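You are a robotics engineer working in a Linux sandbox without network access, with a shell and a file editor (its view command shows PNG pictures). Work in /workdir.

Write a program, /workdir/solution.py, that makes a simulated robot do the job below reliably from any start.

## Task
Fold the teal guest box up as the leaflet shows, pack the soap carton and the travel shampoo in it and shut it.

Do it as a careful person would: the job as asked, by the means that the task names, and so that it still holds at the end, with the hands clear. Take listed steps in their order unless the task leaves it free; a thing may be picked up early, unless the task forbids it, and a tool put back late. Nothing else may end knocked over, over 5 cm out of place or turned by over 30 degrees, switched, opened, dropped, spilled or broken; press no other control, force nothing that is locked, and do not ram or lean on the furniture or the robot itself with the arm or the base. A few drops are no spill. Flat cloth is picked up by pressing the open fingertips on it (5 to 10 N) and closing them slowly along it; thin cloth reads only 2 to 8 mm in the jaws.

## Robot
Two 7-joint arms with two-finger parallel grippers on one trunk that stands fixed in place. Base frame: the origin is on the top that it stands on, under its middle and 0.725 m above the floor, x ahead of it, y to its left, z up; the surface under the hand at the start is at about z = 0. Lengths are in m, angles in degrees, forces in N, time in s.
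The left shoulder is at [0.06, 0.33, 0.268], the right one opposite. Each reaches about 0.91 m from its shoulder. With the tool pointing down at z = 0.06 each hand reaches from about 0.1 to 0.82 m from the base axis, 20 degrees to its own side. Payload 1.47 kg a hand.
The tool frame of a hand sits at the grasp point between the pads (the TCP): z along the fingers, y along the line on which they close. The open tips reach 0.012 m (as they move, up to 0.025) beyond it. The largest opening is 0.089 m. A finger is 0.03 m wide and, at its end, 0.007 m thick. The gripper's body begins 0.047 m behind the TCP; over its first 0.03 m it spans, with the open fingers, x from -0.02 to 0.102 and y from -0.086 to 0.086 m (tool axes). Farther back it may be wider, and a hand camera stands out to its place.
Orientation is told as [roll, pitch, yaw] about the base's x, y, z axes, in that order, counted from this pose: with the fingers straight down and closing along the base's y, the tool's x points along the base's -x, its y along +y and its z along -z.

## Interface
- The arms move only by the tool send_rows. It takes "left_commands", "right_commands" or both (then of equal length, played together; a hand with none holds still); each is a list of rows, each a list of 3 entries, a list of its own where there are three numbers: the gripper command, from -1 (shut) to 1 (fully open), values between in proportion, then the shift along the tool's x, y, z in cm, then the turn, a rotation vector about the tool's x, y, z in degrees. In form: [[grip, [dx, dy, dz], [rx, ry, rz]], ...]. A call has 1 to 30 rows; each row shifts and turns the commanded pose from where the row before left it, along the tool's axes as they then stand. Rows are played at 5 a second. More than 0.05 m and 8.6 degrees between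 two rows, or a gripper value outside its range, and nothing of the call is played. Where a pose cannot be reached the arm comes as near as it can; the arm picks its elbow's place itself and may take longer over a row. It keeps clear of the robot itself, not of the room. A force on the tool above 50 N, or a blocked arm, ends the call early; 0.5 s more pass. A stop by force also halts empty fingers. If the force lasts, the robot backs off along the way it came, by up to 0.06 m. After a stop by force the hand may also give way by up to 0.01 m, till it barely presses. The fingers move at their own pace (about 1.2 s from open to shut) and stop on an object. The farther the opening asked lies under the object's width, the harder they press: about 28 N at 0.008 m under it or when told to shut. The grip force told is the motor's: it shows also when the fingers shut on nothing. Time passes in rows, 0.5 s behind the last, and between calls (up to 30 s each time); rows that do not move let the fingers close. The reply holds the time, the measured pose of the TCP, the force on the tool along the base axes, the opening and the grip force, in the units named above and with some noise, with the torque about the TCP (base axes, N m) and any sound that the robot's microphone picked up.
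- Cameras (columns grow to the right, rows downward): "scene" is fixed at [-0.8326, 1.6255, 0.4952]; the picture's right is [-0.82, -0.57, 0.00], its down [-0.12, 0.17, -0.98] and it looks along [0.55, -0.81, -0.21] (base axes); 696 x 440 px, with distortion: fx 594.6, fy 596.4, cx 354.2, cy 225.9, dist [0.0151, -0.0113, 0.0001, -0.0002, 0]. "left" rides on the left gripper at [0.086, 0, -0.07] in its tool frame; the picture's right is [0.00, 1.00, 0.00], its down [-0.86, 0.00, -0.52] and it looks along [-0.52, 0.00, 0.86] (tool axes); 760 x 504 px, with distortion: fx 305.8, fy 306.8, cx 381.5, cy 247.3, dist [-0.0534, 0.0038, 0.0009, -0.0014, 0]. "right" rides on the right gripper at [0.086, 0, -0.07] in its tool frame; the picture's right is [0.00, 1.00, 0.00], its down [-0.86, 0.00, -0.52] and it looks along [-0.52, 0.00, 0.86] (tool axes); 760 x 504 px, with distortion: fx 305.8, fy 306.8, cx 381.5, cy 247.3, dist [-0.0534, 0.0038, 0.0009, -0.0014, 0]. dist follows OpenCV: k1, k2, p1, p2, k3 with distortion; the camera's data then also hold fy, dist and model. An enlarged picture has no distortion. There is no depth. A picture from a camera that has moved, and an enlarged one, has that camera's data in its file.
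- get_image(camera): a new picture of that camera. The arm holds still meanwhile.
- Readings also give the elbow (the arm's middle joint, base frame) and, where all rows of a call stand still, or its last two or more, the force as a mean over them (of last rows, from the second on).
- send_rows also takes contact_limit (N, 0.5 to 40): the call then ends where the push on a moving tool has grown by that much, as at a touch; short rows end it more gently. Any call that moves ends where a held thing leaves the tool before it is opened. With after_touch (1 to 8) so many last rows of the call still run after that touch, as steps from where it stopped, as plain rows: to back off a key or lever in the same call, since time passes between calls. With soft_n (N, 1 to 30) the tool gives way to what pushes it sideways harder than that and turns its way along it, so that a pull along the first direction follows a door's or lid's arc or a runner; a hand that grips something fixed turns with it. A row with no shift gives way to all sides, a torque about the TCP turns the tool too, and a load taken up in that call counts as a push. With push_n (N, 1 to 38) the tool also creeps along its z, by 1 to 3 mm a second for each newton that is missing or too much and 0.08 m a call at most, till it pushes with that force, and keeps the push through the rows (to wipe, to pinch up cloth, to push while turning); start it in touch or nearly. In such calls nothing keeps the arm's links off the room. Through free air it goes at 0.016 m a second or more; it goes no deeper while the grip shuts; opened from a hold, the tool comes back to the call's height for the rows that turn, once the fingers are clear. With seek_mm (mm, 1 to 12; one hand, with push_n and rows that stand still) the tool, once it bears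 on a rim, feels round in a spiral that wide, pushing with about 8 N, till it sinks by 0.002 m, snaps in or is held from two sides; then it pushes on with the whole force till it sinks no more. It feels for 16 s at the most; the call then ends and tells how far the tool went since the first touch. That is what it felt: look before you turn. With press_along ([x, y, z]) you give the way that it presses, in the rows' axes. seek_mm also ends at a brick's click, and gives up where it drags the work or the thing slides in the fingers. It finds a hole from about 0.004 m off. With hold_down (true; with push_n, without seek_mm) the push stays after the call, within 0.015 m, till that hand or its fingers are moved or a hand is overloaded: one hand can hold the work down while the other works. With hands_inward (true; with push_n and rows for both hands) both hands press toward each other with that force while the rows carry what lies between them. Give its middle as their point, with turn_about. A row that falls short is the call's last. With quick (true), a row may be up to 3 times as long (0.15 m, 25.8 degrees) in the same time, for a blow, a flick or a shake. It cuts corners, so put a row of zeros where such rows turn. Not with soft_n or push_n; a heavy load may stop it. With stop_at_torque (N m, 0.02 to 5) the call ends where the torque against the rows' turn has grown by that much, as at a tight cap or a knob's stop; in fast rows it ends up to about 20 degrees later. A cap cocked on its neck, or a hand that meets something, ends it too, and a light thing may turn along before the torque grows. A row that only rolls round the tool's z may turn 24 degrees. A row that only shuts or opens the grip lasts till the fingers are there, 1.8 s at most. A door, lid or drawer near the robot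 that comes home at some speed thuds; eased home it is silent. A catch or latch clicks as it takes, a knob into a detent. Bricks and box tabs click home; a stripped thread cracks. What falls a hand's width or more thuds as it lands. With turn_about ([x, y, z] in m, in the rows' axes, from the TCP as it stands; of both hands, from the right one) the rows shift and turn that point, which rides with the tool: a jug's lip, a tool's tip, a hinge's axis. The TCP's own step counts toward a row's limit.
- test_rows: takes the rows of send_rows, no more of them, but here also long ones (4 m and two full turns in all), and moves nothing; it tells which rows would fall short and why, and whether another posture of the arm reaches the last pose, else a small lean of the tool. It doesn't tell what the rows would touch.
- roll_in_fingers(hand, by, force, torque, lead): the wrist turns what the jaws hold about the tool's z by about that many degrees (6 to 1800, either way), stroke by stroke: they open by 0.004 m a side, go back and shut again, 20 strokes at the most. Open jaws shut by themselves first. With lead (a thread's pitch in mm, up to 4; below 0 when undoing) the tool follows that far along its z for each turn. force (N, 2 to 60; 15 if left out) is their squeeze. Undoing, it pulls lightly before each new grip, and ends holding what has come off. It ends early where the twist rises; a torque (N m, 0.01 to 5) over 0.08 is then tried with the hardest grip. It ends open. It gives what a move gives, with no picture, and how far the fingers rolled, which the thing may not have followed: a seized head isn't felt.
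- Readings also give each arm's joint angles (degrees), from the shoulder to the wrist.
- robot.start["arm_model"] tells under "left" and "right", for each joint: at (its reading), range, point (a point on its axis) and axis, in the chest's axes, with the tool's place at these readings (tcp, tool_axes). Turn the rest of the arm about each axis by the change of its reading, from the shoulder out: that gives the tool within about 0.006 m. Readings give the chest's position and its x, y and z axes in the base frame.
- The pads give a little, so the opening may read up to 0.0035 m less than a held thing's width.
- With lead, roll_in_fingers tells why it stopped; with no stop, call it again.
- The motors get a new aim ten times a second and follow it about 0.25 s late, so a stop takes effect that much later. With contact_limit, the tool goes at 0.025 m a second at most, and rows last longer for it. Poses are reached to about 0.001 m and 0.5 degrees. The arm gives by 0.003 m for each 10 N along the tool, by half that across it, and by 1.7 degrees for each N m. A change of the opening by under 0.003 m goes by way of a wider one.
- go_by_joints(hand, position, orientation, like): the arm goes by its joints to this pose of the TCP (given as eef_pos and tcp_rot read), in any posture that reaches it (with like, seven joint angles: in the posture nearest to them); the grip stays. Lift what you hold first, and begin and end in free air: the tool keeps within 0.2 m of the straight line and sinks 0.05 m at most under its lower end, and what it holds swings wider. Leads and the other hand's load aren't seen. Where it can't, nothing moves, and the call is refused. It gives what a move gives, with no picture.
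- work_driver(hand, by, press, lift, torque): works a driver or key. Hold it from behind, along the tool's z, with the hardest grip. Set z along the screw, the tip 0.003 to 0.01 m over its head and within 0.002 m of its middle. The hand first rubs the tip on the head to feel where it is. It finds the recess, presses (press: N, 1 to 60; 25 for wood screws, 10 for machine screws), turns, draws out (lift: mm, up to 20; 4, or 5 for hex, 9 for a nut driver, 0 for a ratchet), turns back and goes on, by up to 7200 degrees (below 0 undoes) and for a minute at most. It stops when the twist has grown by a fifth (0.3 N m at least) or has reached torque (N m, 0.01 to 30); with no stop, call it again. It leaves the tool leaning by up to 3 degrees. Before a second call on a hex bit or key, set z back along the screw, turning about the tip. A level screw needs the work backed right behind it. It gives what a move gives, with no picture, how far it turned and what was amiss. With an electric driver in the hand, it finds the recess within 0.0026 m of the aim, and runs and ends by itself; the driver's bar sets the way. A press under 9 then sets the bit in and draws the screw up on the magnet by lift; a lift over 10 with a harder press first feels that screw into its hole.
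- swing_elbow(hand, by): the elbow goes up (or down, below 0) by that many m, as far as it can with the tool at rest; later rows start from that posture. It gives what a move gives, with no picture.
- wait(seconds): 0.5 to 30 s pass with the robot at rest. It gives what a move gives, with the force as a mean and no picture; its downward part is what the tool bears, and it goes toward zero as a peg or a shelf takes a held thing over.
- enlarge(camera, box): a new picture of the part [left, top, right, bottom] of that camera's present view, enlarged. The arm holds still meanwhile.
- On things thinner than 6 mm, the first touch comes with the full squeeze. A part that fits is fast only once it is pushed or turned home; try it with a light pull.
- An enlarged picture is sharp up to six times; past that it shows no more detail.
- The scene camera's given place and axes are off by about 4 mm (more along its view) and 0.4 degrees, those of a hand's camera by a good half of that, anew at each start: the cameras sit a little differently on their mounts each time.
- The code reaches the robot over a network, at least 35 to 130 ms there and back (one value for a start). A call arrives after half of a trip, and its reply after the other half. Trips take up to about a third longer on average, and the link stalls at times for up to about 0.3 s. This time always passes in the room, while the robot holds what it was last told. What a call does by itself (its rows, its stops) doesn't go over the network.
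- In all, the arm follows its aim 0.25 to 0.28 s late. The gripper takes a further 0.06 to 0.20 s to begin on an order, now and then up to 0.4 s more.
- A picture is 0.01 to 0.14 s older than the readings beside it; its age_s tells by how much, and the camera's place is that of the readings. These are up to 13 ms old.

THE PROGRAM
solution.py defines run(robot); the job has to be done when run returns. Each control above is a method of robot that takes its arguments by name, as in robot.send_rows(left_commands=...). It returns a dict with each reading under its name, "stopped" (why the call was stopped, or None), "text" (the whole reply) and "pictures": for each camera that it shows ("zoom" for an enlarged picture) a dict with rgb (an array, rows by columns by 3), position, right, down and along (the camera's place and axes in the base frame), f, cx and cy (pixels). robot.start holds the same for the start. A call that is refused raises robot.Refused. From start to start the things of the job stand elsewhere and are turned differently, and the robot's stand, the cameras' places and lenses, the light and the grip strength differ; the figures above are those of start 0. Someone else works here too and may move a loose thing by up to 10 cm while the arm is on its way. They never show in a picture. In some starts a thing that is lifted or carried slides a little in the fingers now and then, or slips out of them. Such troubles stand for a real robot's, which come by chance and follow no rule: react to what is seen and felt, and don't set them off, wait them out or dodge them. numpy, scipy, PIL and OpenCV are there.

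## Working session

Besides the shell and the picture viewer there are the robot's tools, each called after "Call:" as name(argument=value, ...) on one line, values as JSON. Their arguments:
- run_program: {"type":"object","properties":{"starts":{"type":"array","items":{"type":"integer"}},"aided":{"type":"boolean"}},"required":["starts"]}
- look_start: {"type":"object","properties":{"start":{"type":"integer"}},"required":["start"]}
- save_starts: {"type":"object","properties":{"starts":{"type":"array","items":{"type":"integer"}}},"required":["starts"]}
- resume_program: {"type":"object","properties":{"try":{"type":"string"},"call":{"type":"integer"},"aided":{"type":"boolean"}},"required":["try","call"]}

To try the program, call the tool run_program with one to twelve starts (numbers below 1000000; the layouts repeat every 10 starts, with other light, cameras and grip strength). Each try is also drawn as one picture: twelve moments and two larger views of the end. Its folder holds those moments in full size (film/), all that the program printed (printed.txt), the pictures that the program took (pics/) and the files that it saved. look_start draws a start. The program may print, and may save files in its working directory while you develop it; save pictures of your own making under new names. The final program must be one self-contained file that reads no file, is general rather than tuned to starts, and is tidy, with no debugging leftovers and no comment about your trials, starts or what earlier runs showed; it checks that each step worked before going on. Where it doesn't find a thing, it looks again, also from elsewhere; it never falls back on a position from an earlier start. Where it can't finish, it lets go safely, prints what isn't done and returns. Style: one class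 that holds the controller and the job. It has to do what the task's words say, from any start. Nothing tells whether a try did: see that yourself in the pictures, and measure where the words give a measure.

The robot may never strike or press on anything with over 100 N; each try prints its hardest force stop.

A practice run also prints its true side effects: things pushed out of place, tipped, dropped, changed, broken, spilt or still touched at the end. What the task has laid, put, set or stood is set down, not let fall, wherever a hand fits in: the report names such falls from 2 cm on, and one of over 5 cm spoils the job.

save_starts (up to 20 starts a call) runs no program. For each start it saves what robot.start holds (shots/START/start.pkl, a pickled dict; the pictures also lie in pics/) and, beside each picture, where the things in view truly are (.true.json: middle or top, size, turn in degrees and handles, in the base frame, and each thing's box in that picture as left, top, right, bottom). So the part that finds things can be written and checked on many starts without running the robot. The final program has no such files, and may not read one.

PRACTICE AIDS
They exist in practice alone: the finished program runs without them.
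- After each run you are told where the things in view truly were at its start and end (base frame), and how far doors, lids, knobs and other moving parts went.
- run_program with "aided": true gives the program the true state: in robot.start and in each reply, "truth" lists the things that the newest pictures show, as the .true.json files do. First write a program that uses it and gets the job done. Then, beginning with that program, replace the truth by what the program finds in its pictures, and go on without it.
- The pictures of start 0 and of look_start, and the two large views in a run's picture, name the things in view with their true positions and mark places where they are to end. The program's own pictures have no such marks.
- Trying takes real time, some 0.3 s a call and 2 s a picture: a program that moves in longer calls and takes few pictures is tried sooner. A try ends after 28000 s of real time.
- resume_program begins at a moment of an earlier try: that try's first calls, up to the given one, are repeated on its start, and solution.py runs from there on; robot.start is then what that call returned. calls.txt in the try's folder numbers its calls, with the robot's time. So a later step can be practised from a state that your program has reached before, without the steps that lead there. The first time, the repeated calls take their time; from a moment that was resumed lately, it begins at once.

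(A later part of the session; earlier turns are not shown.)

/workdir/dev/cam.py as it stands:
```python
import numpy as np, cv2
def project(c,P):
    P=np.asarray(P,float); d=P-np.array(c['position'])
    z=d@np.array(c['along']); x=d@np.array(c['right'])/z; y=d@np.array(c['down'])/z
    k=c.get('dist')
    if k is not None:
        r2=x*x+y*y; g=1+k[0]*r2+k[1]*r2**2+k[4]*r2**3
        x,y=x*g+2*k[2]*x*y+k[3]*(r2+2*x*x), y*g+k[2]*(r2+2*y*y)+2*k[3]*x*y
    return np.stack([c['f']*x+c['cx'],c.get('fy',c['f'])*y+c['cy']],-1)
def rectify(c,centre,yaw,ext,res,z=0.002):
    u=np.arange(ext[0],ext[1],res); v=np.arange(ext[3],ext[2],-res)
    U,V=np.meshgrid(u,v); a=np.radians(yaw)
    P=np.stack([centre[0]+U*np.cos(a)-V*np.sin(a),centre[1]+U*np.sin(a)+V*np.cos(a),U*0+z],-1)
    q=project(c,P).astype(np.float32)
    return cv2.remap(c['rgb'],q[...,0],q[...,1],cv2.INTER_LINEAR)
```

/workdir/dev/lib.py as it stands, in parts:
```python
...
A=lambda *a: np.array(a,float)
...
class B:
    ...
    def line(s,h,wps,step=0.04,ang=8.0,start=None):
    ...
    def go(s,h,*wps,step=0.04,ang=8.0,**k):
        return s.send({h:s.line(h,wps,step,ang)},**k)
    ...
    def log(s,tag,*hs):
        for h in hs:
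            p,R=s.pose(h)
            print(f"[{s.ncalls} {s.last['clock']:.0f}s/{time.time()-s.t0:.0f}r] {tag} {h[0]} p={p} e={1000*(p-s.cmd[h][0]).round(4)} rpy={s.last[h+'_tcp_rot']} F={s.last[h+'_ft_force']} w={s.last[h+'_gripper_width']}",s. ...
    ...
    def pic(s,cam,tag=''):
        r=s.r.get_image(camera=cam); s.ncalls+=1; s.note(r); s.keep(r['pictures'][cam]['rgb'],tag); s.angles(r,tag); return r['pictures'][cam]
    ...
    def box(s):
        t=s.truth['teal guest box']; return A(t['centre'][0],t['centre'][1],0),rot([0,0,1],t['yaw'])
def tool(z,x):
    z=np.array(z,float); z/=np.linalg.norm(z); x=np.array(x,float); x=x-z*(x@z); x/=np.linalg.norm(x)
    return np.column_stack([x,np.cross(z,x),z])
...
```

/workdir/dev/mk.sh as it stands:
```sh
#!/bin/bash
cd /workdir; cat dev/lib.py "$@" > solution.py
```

```bash
cd /workdir; cat dev/e.py; ls runs/014_start5; ls shots/0 shots/0/pics; cat shots/0/pics/*right*.true.json | head -150
```

```text
def run(robot):
    b=B(robot); h='left'; c,Rb=b.box(); W=lambda u,v,z: c+Rb@A(u,v,z)/1000
    U,V,Z=Rb.T; s=-1
    b.go('right',(A(0.3,-0.5,0.3),None,1),(A(0.3,-0.3,0.22),rpy2R([0,0,90])))
    b.go('right',(A(0.3,-0.25,0.2),rot([1,0,0],55)@rpy2R([0,0,90]))); b.log('r','right')
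    out=[]
    for yaw,g in [(0,-1),(-90,-1),(-90,0),(-90,1)]:
        b.go(h,(A(0.3,0.03,0.17),rpy2R([0,0,yaw]),g)); b.go(h,(None,None,g))
        r=robot.get_image(camera='right'); out.append((b.pose(h),r['pictures']['right']))
    pickle.dump(out,open('grip.pkl','wb'))
    b.go('right',(A(0.3,-0.3,0.25),rpy2R([0,0,90])),(A(0.3,-0.45,0.25),rpy2R([0,0,0])))
    R0=tool(-Z,-V); w0=0.082
    R=rot(V,1.0*s)@R0
    cen=W(s*(143+6-41),82,0)
    b.go(h,(cen+Z*0.06,R,G(w0)),(cen+Z*(tiplen(w0)+0.008),R))
    b.go(h,(cen+Z*(tiplen(w0)-0.005),R),step=0.002,contact_limit=3); b.log('touch',h)
    dn=lambda: list(b.cmd[h][1].T@-Z)
    b.go(h,*[(None,None)]*5,push_n=12); b.log('push',h); print(b.last[h+'_ft_torque'])
    b.go(h,*[(None,None,G(w)) for w in (0.0785,0.075,0.0715,0.068,0.068,0.068)],push_n=12); b.log('squeeze',h); print(b.last[h+'_ft_torque'],b.last[h+'_gripper_force'])
    b.zoom(W(s*115,82,20),0.1,'squeezed')
    w=0.068
    for k in range(4):
        p,R=b.cmd[h]; piv=p+R@A(0,0,tiplen(w))-R[:,1]*np.sign(R[:,1]@(s*U))*(w/2+0.004)
        path=[]
        w2=w-0.0032
        for a in (2.5,5,7.5,10):
            Q=rot(V,-s*a); path.append((piv+Q@(p-piv),Q@R,G(w2)))
        w=w2
        b.send({h:path},push_n=12,press_along=dn()); b.log('roll',h)
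        b.zoom(W(s*115,82,20),0.1,f'roll {k}')
    b.go(h,(b.cmd[h][0]+Z*0.004,None),(None,None,1),(b.cmd[h][0]+Z*0.03,None))
    b.zoom(W(s*115,82,20),0.1,f'released')
calls.txt
film
film.png
grip.pkl
pics
printed.txt
sheet.png
solution.py
shots/0:
pics
start.pkl

shots/0/pics:
000_left.json
000_left.png
000_left.true.json
000_right.json
000_right.png
000_right.true.json
000_scene.json
000_scene.png
000_scene.true.json
{"time_s": 0.0, "things": [{"name": "teal guest box", "centre": [0.079, 0.174, 0.001], "size": [0.181, 0.117, 0.002], "yaw": -95.0, "tilt": 0, "foot_top_z": [0.0, 0.002]}, {"name": "soap carton", "centre": [0.087, 0.579, 0.012], "size": [0.082, 0.052, 0.024], "yaw": -83.0, "tilt": 0, "foot_top_z": [0.0, 0.024]}, {"name": "teal guest box inside", "top": [0.083, 0.173, 0.002], "size": [0.142, 0.091], "yaw": -95.0}, {"name": "travel shampoo", "centre": [0.196, -0.111, 0.011], "size": [0.103, 0.042, 0.022], "yaw": 179.0, "tilt": 0, "foot_top_z": [0.0, 0.022]}, {"name": "leaflet", "centre": [0.484, 0.3, 0.133], "size": [0.42, 0.193, 0.265], "yaw": -74.0, "tilt": 0, "foot_top_z": [0.0, 0.265], "box": [397, 33, 770, 490]}, {"name": "teal guest box tuck flap", "centre": [0.335, 0.153, 0.001], "handles": [[0.353, 0.152, 0.001]], "moves": "turns", "axis": [-0.08, -1.0, 0.0], "pivot": [0.309, 0.155, 0.001], "now": -0.0, "shut_open": [90.0, 0.0], "box": [403, -24, 585, 65]}, {"name": "teal guest box right lid wing", "centre": [0.246, 0.056, 0.001], "handles": [[0.256, 0.035, 0.001]], "moves": "turns", "axis": [-1.0, 0.08, 0.0], "pivot": [0.245, 0.078, 0.001], "now": 0.0, "shut_open": [90.0, 0.0]}, {"name": "teal guest box lid", "centre": [0.252, 0.16, 0.001], "moves": "turns", "axis": [-0.08, -1.0, 0.0], "pivot": [0.195, 0.164, 0.001], "now": -0.0, "shut_open": [90.0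, 0.0], "box": [401, -33, 596, 3]}, {"name": "teal guest box left lid wing", "centre": [0.262, 0.264, 0.001], "handles": [[0.276, 0.283, 0.001]], "moves": "turns", "axis": [1.0, -0.08, 0.0], "pivot": [0.258, 0.242, 0.001], "now": 0.0, "shut_open": [90.0, 0.0], "box": [587, -25, 649, 0]}, {"name": "teal guest box right back ear", "centre": [0.155, 0.053, 0.001], "handles": [[0.15, 0.033, 0.001]], "moves": "turns", "axis": [-1.0, 0.08, 0.0], "pivot": [0.159, 0.078, 0.001], "now": 0.0, "shut_open": [90.0, 0.0]}, {"name": "teal guest box back wall", "centre": [0.166, 0.167, 0.001], "moves": "turns", "axis": [-0.08, -1.0, 0.0], "pivot": [0.137, 0.169, 0.001], "now": -0.0, "shut_open": [90.0, 0.0]}, {"name": "teal guest box left back ear", "centre": [0.173, 0.281, 0.001], "handles": [[0.171, 0.302, 0.001]], "moves": "turns", "axis": [1.0, -0.08, 0.0], "pivot": [0.173, 0.255, 0.001], "now": 0.0, "shut_open": [90.0, 0.0]}]}
```

View /workdir/start0/pics/000_scene.png

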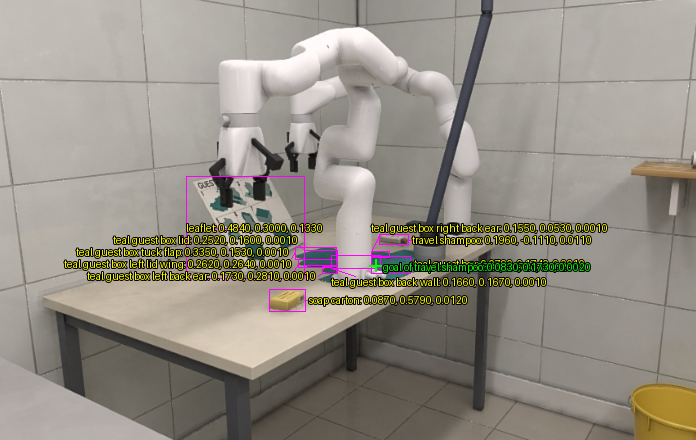

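View /workdir/runs/014_start5/sheet.png

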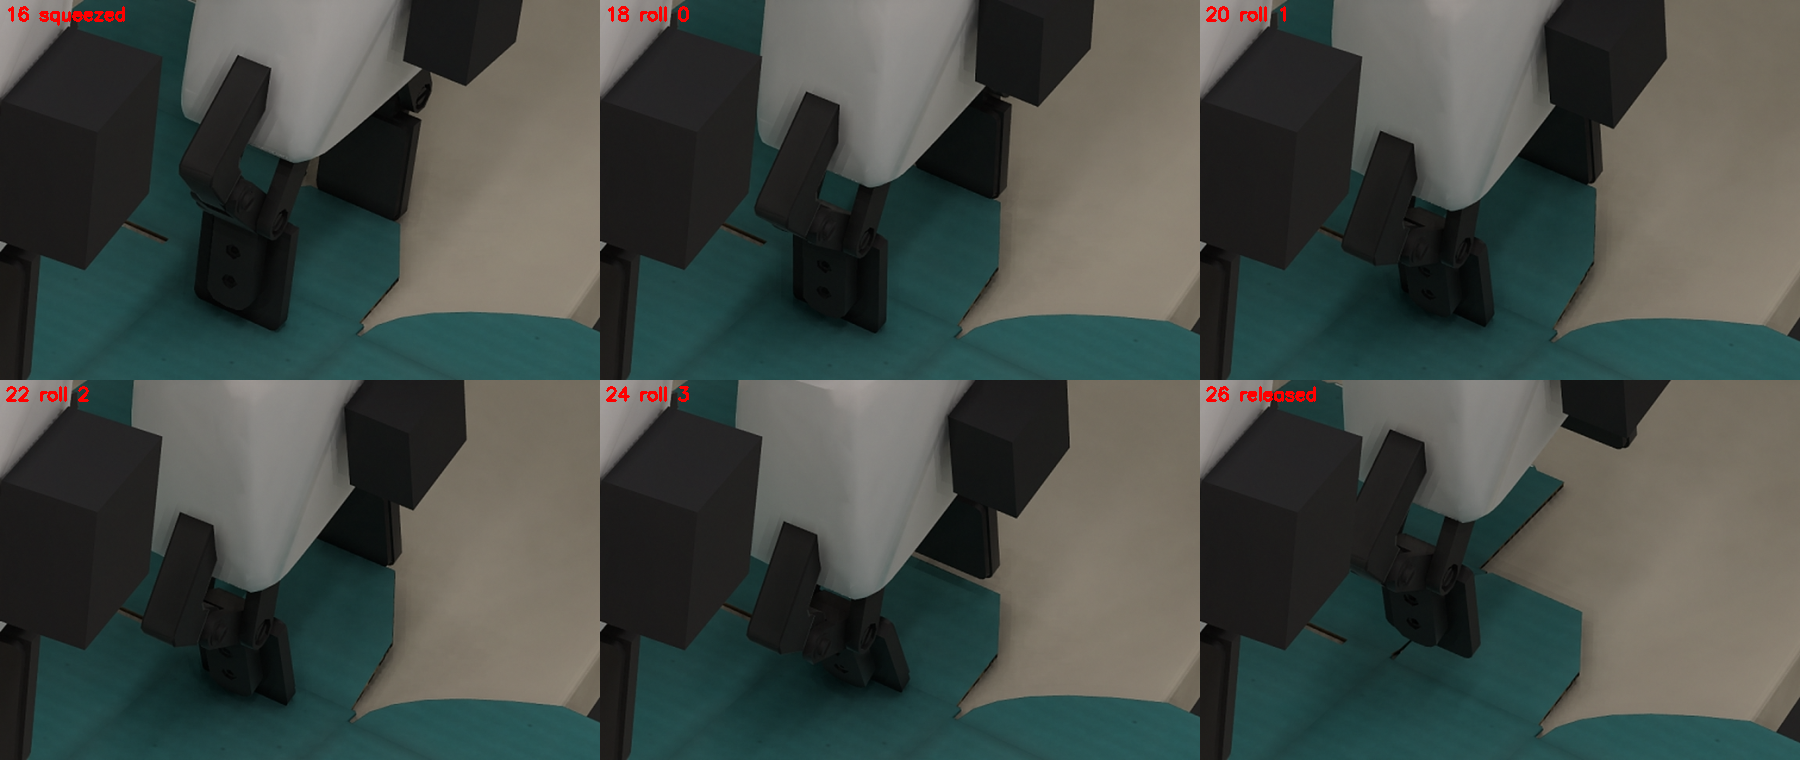

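```bash
cd /workdir; ls dev pics runs/002_start3/pics runs/003_start3/pics; cat runs/014_start5/printed.txt; cat runs/014_start5/calls.txt | cut -c1-200
```

```text
dev:
base.py
cam.py
e.py
lib.py
mk.sh

pics:

runs/002_start3/pics:
000_left.json
000_left.png
000_right.json
000_right.png
000_scene.json
000_scene.png
001_zoom.json
001_zoom.png
002_zoom.json
002_zoom.png
003_zoom.json
003_zoom.png
004_zoom.json
004_zoom.png
005_zoom.json
005_zoom.png
006_zoom.json
006_zoom.png

runs/003_start3/pics:
000_left.json
000_left.png
000_right.json
000_right.png
000_scene.json
000_scene.png
003_left.json
003_left.png
004_zoom.json
004_zoom.png
005_zoom.json
005_zoom.png
006_zoom.json
006_zoom.png
007_zoom.json
007_zoom.png
008_zoom.json
008_zoom.png
009_zoom.json
009_zoom.png
010_zoom.json
010_zoom.png
011_zoom.json
011_zoom.png
012_zoom.json
012_zoom.png
015_left.json
015_left.png
[2 7s/7r] r r p=[ 0.3012 -0.2505  0.1995] e=[ 1.2 -0.5 -0.5] rpy=[-0.2, -55.2, 89.8] F=[0.7, -0.7, -0.8] w=0.089 
[13 28s/35r] touch l p=[ 0.2479 -0.0223  0.0163] e=[0. 0. 0.] rpy=[-1.1, -0.3, -7.0] F=[-0.6, 0.7, 1.5] w=0.0818 stopped in row 6 (left hand): the force on the tool changed by as much as was asked; the commanded pose now lies on the row's line, as far along as the tool got
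[14 30s/38r] push l p=[ 0.2481 -0.023   0.0151] e=[0. 0. 0.] rpy=[-0.9, -0.2, -7.0] F=[-1.5, 0.9, 11.4] w=0.0837 
[0.19, 0.13, 0.01]
[15 33s/42r] squeeze l p=[ 0.2483 -0.0223  0.0197] e=[0. 0. 0.] rpy=[-1.2, -0.1, -7.1] F=[0.4, 2.8, 10.6] w=0.0692 
[0.07, 0.03, -0.18] 5.2
   <16> squeezed: box=[0.153, -0.119, 0.001] yaw=-97.0 tilt=0
[17 35s/47r] roll l p=[ 0.248  -0.027   0.0254] e=[0. 0. 0.] rpy=[8.1, -0.2, -7.1] F=[0.3, 6.0, 16.9] w=0.0677 
   <18> roll 0: box=[0.153, -0.121, 0.001] yaw=-97.0 tilt=0 LBE=12
[19 37s/54r] roll l p=[ 0.248  -0.0303  0.0312] e=[0. 0. 0.] rpy=[17.1, -0.3, -7.1] F=[0.4, 4.0, 12.8] w=0.0605 
   <20> roll 1: box=[0.152, -0.123, 0.001] yaw=-98.0 tilt=0 LBE=21
[21 39s/58r] roll l p=[ 0.2477 -0.0305  0.0306] e=[0. 0. 0.] rpy=[17.1, -0.3, -7.1] F=[-1.2, 2.3, 10.8] w=0.0601 
   <22> roll 2: box=[0.152, -0.123, 0.001] yaw=-98.0 tilt=0 LBE=20
[23 41s/65r] roll l p=[ 0.2486 -0.0292  0.028 ] e=[0. 0. 0.] rpy=[17.5, 0.1, -7.0] F=[-0.4, -0.5, 3.7] w=0.0556 stopped in row 2 (left hand): the held thing left the tool; the commanded pose is now the measured one
   <24> roll 3: box=[0.153, -0.12, 0.001] yaw=-98.0 tilt=0 LBE=6
   <26> released: box=[0.152, -0.133, 0.001] yaw=-97.0 tilt=0 LBE=6
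1 5.1 s send_rows
2 7.2 s send_rows
3 8.8 s send_rows
4 9.6 s send_rows
5 9.7 s get_image
6 13.0 s send_rows
7 13.8 s send_rows
8 13.9 s get_image
9 15.4 s send_rows
10 16.2 s send_rows
11 16.4 s get_image
12 18.0 s send_rows
13 18.8 s send_rows
14 19.0 s get_image
15 23.4 s send_rows
16 26.5 s send_rows
17 28.2 s send_rows
18 29.9 s send_rows
19 33.1 s send_rows
20 33.2 s enlarge
21 34.9 s send_rows
22 35.0 s enlarge
23 37.0 s send_rows
24 37.2 s enlarge
25 38.6 s send_rows
26 38.8 s enlarge
27 41.1 s send_rows
28 41.2 s enlarge
29 44.1 s send_rows
30 44.3 s enlarge
```

```bash
cd /workdir; cat > /tmp/g.py <<'E'
import pickle,sys,numpy as np,cv2
sys.path.insert(0,'dev')
from cam import project
from PIL import Image
d=pickle.load(open('runs/014_start5/grip.pkl','rb'))
ims=[]
for (p,R),c in d:
    al=np.array(c['along'])
    # choose tool plane most facing the camera
    ax=0 if abs(R[:,1]@al)>abs(R[:,0]@al) else 1
    a=np.arange(-0.12,0.12,0.0005); z=np.arange(-0.24,0.04,0.0005)
    Aa,Zz=np.meshgrid(a,z)
    P=p+Aa[...,None]*R[:,ax]+Zz[...,None]*R[:,2]
    q=project(c,P).astype(np.float32)
    im=cv2.remap(c['rgb'],q[...,0],q[...,1],cv2.INTER_CUBIC)
    im=np.clip(im.astype(float)*1.5,0,255).astype(np.uint8)
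    for k in range(-120,120,20):
        cv2.line(im,((k+120)*2,0),((k+120)*2,560),(255,0,0) if k==0 else (255,255,0),1)
    for k in range(-240,40,20):
        cv2.line(im,(0,(k+240)*2),(480,(k+240)*2),(255,0,0) if k==0 else (255,255,0),1)
    cv2.putText(im,'xy'[ax],(5,20),0,0.8,(255,0,0),2)
    ims.append(im); print(p,np.array(c['position']),al)
Image.fromarray(np.hstack(ims)).save('/tmp/g.png')
E
python3 /tmp/g.py; ls -la runs/002_start3/pics/*.png
```

```text
[0.3009 0.0294 0.1695] [ 0.3006 -0.3582  0.1696] [ 0.003   0.9975 -0.0706]
[0.3003 0.0301 0.1697] [ 0.3006 -0.3582  0.1696] [ 0.003   0.9975 -0.0705]
[0.3002 0.0301 0.1696] [ 0.3006 -0.3582  0.1696] [ 0.0029  0.9975 -0.0705]
[0.3002 0.0301 0.1696] [ 0.3006 -0.3582  0.1696] [ 0.0029  0.9975 -0.0705]
-rw-r--r-- 1 agent agent 439143 Jan  1  1970 runs/002_start3/pics/000_left.png
-rw-r--r-- 1 agent agent 426306 Jan  1  1970 runs/002_start3/pics/000_right.png
-rw-r--r-- 1 agent agent 381749 Jan  1  1970 runs/002_start3/pics/000_scene.png
-rw-r--r-- 1 agent agent 387723 Jan  1  1970 runs/002_start3/pics/001_zoom.png
-rw-r--r-- 1 agent agent 368127 Jan  1  1970 runs/002_start3/pics/002_zoom.png
-rw-r--r-- 1 agent agent 366308 Jan  1  1970 runs/002_start3/pics/003_zoom.png
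-rw-r--r-- 1 agent agent 375381 Jan  1  1970 runs/002_start3/pics/004_zoom.png
-rw-r--r-- 1 agent agent 372436 Jan  1  1970 runs/002_start3/pics/005_zoom.png
-rw-r--r-- 1 agent agent 361481 Jan  1  1970 runs/002_start3/pics/006_zoom.png
```

View /tmp/g.png

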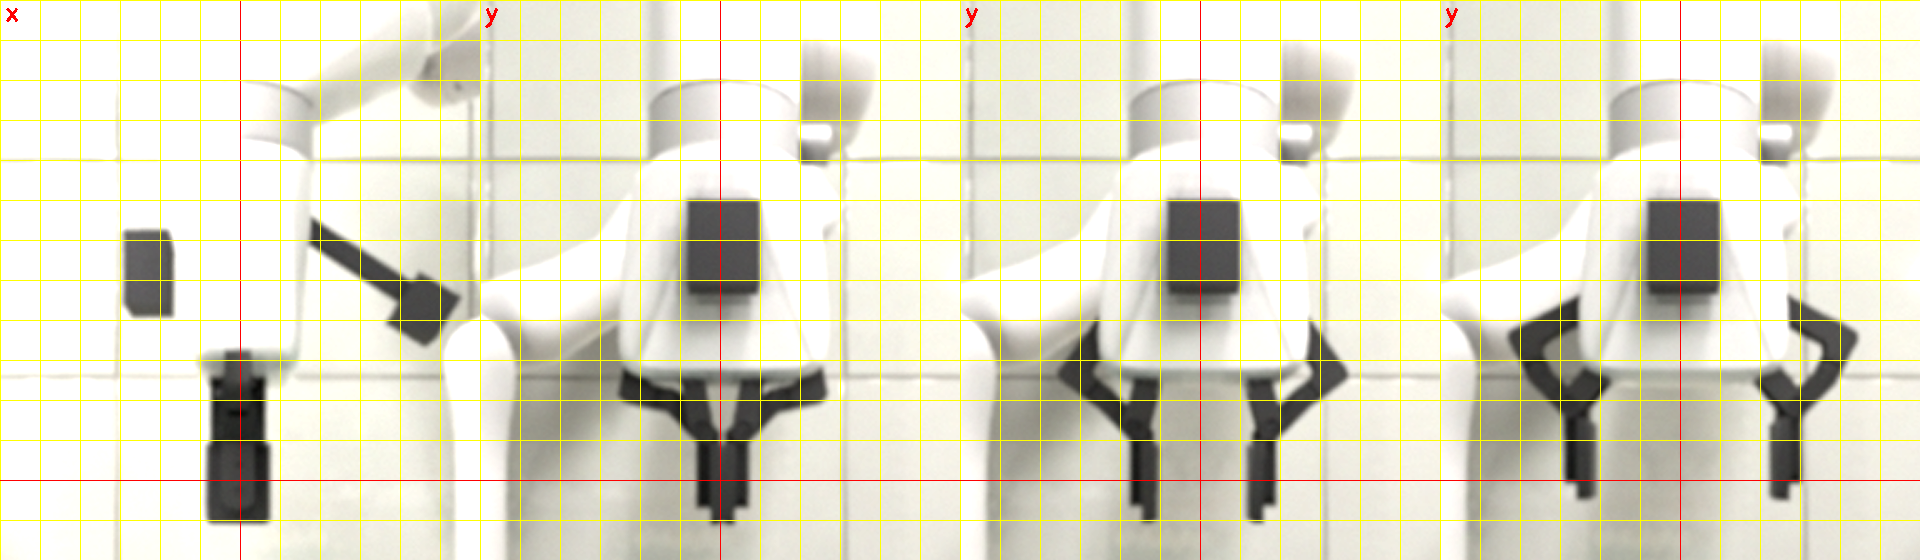

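View /workdir/runs/003_start3/pics/004_zoom.png

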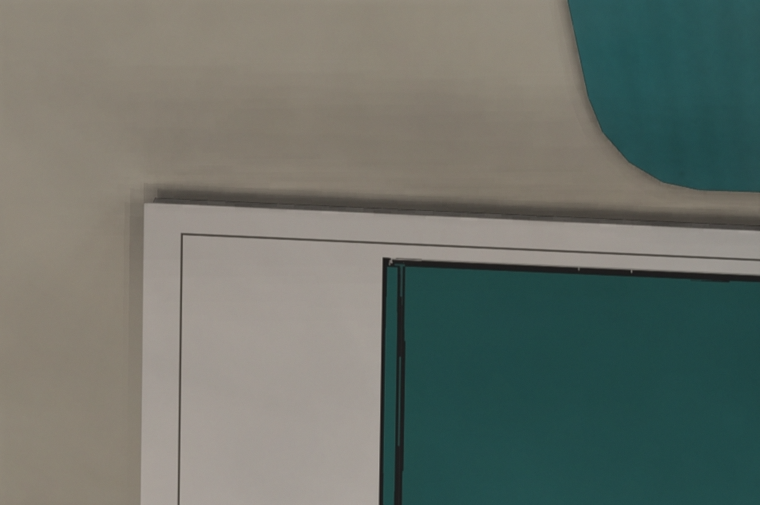

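```bash
cd /workdir; python3 -c "
from PIL import Image
import glob
fs=sorted(glob.glob('runs/002_start3/pics/00[1-6]_zoom.png'))
W=Image.new('RGB',(760*3,504*2))
for i,f in enumerate(fs): W.paste(Image.open(f).resize((760,504)),((i%3)*760,(i//3)*504))
W.resize((1900,840)).save('/tmp/l.png')
"
```

```text
(no output)
```

View /tmp/l.png

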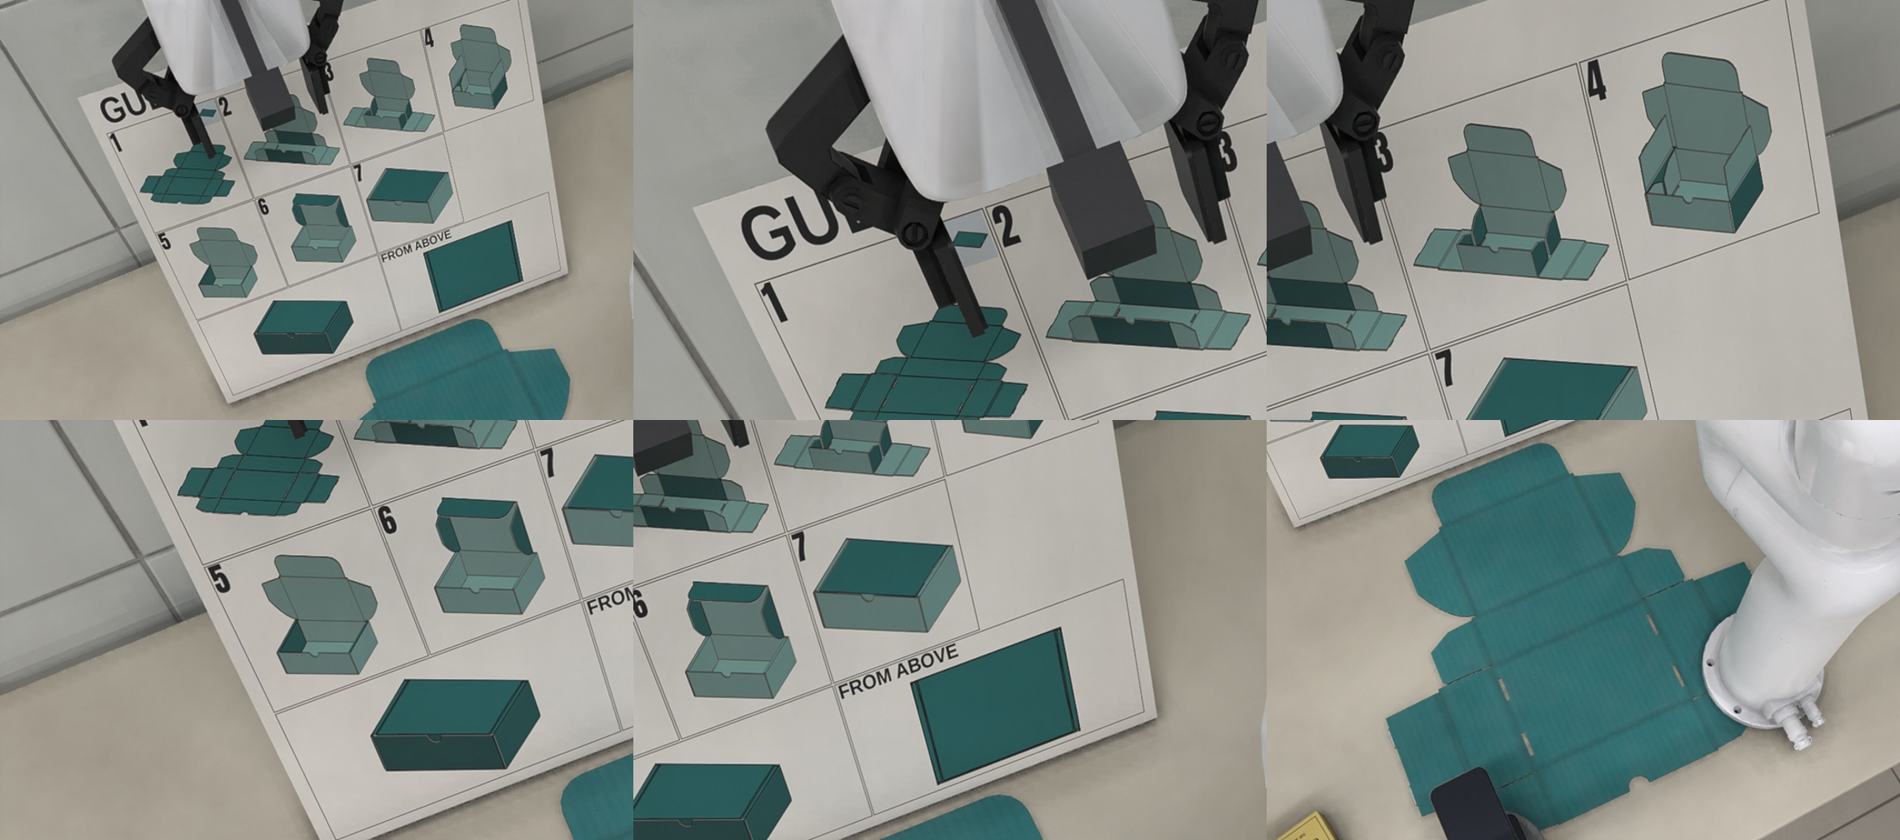

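```bash
cd /workdir
cat > dev/e.py <<'E'
def run(robot):
    b=B(robot); c,Rb=b.box(); print('box',c,b.truth['teal guest box']['yaw'], time.strftime('%X'))
    W=lambda u,v,z: c+Rb@A(u,v,z)/1000
    U,V,Z=Rb.T
    # best press point: nearest to (0.22, y) within the blank's spine
    h='right' if c[1]>0 else 'left'; o='left' if h=='right' else 'right'; sg=1 if h=='left' else -1
    cand=[W(u,v,0) for u in range(-60,61,20) for v in range(-90,200,20)]
    p=min(cand,key=lambda p: abs(p[0]-0.24)+0.3*abs(p[1]-c[1]))
    b.go(o,(A(0.25,-sg*0.42,0.28),None))
    R=tool(-Z,A(0,sg,0))
    b.go(h,(A(0.28,sg*0.2,0.25),None,-1),(p+Z*0.2,R),(p+Z*0.04,R)); b.log('over',h)
    b.go(h,(p+Z*0.02,R),step=0.004,contact_limit=4); b.log('touch',h)
    b.go(h,*[(None,None)]*4,push_n=20); b.log('push',h); print(b.last['text'])
    q=b.cmd[h][0]+A(0,sg*0.1,0)
    b.go(h,(q,None),step=0.0125,push_n=20); b.log('drag',h)
    b.go(h,(b.cmd[h][0]+Z*0.1,None)); b.log('up',h)
    b.pic(h); print('moved',b.box()[0]-c, time.strftime('%X'))
E
dev/mk.sh dev/e.py
```

```text
(no output)
```

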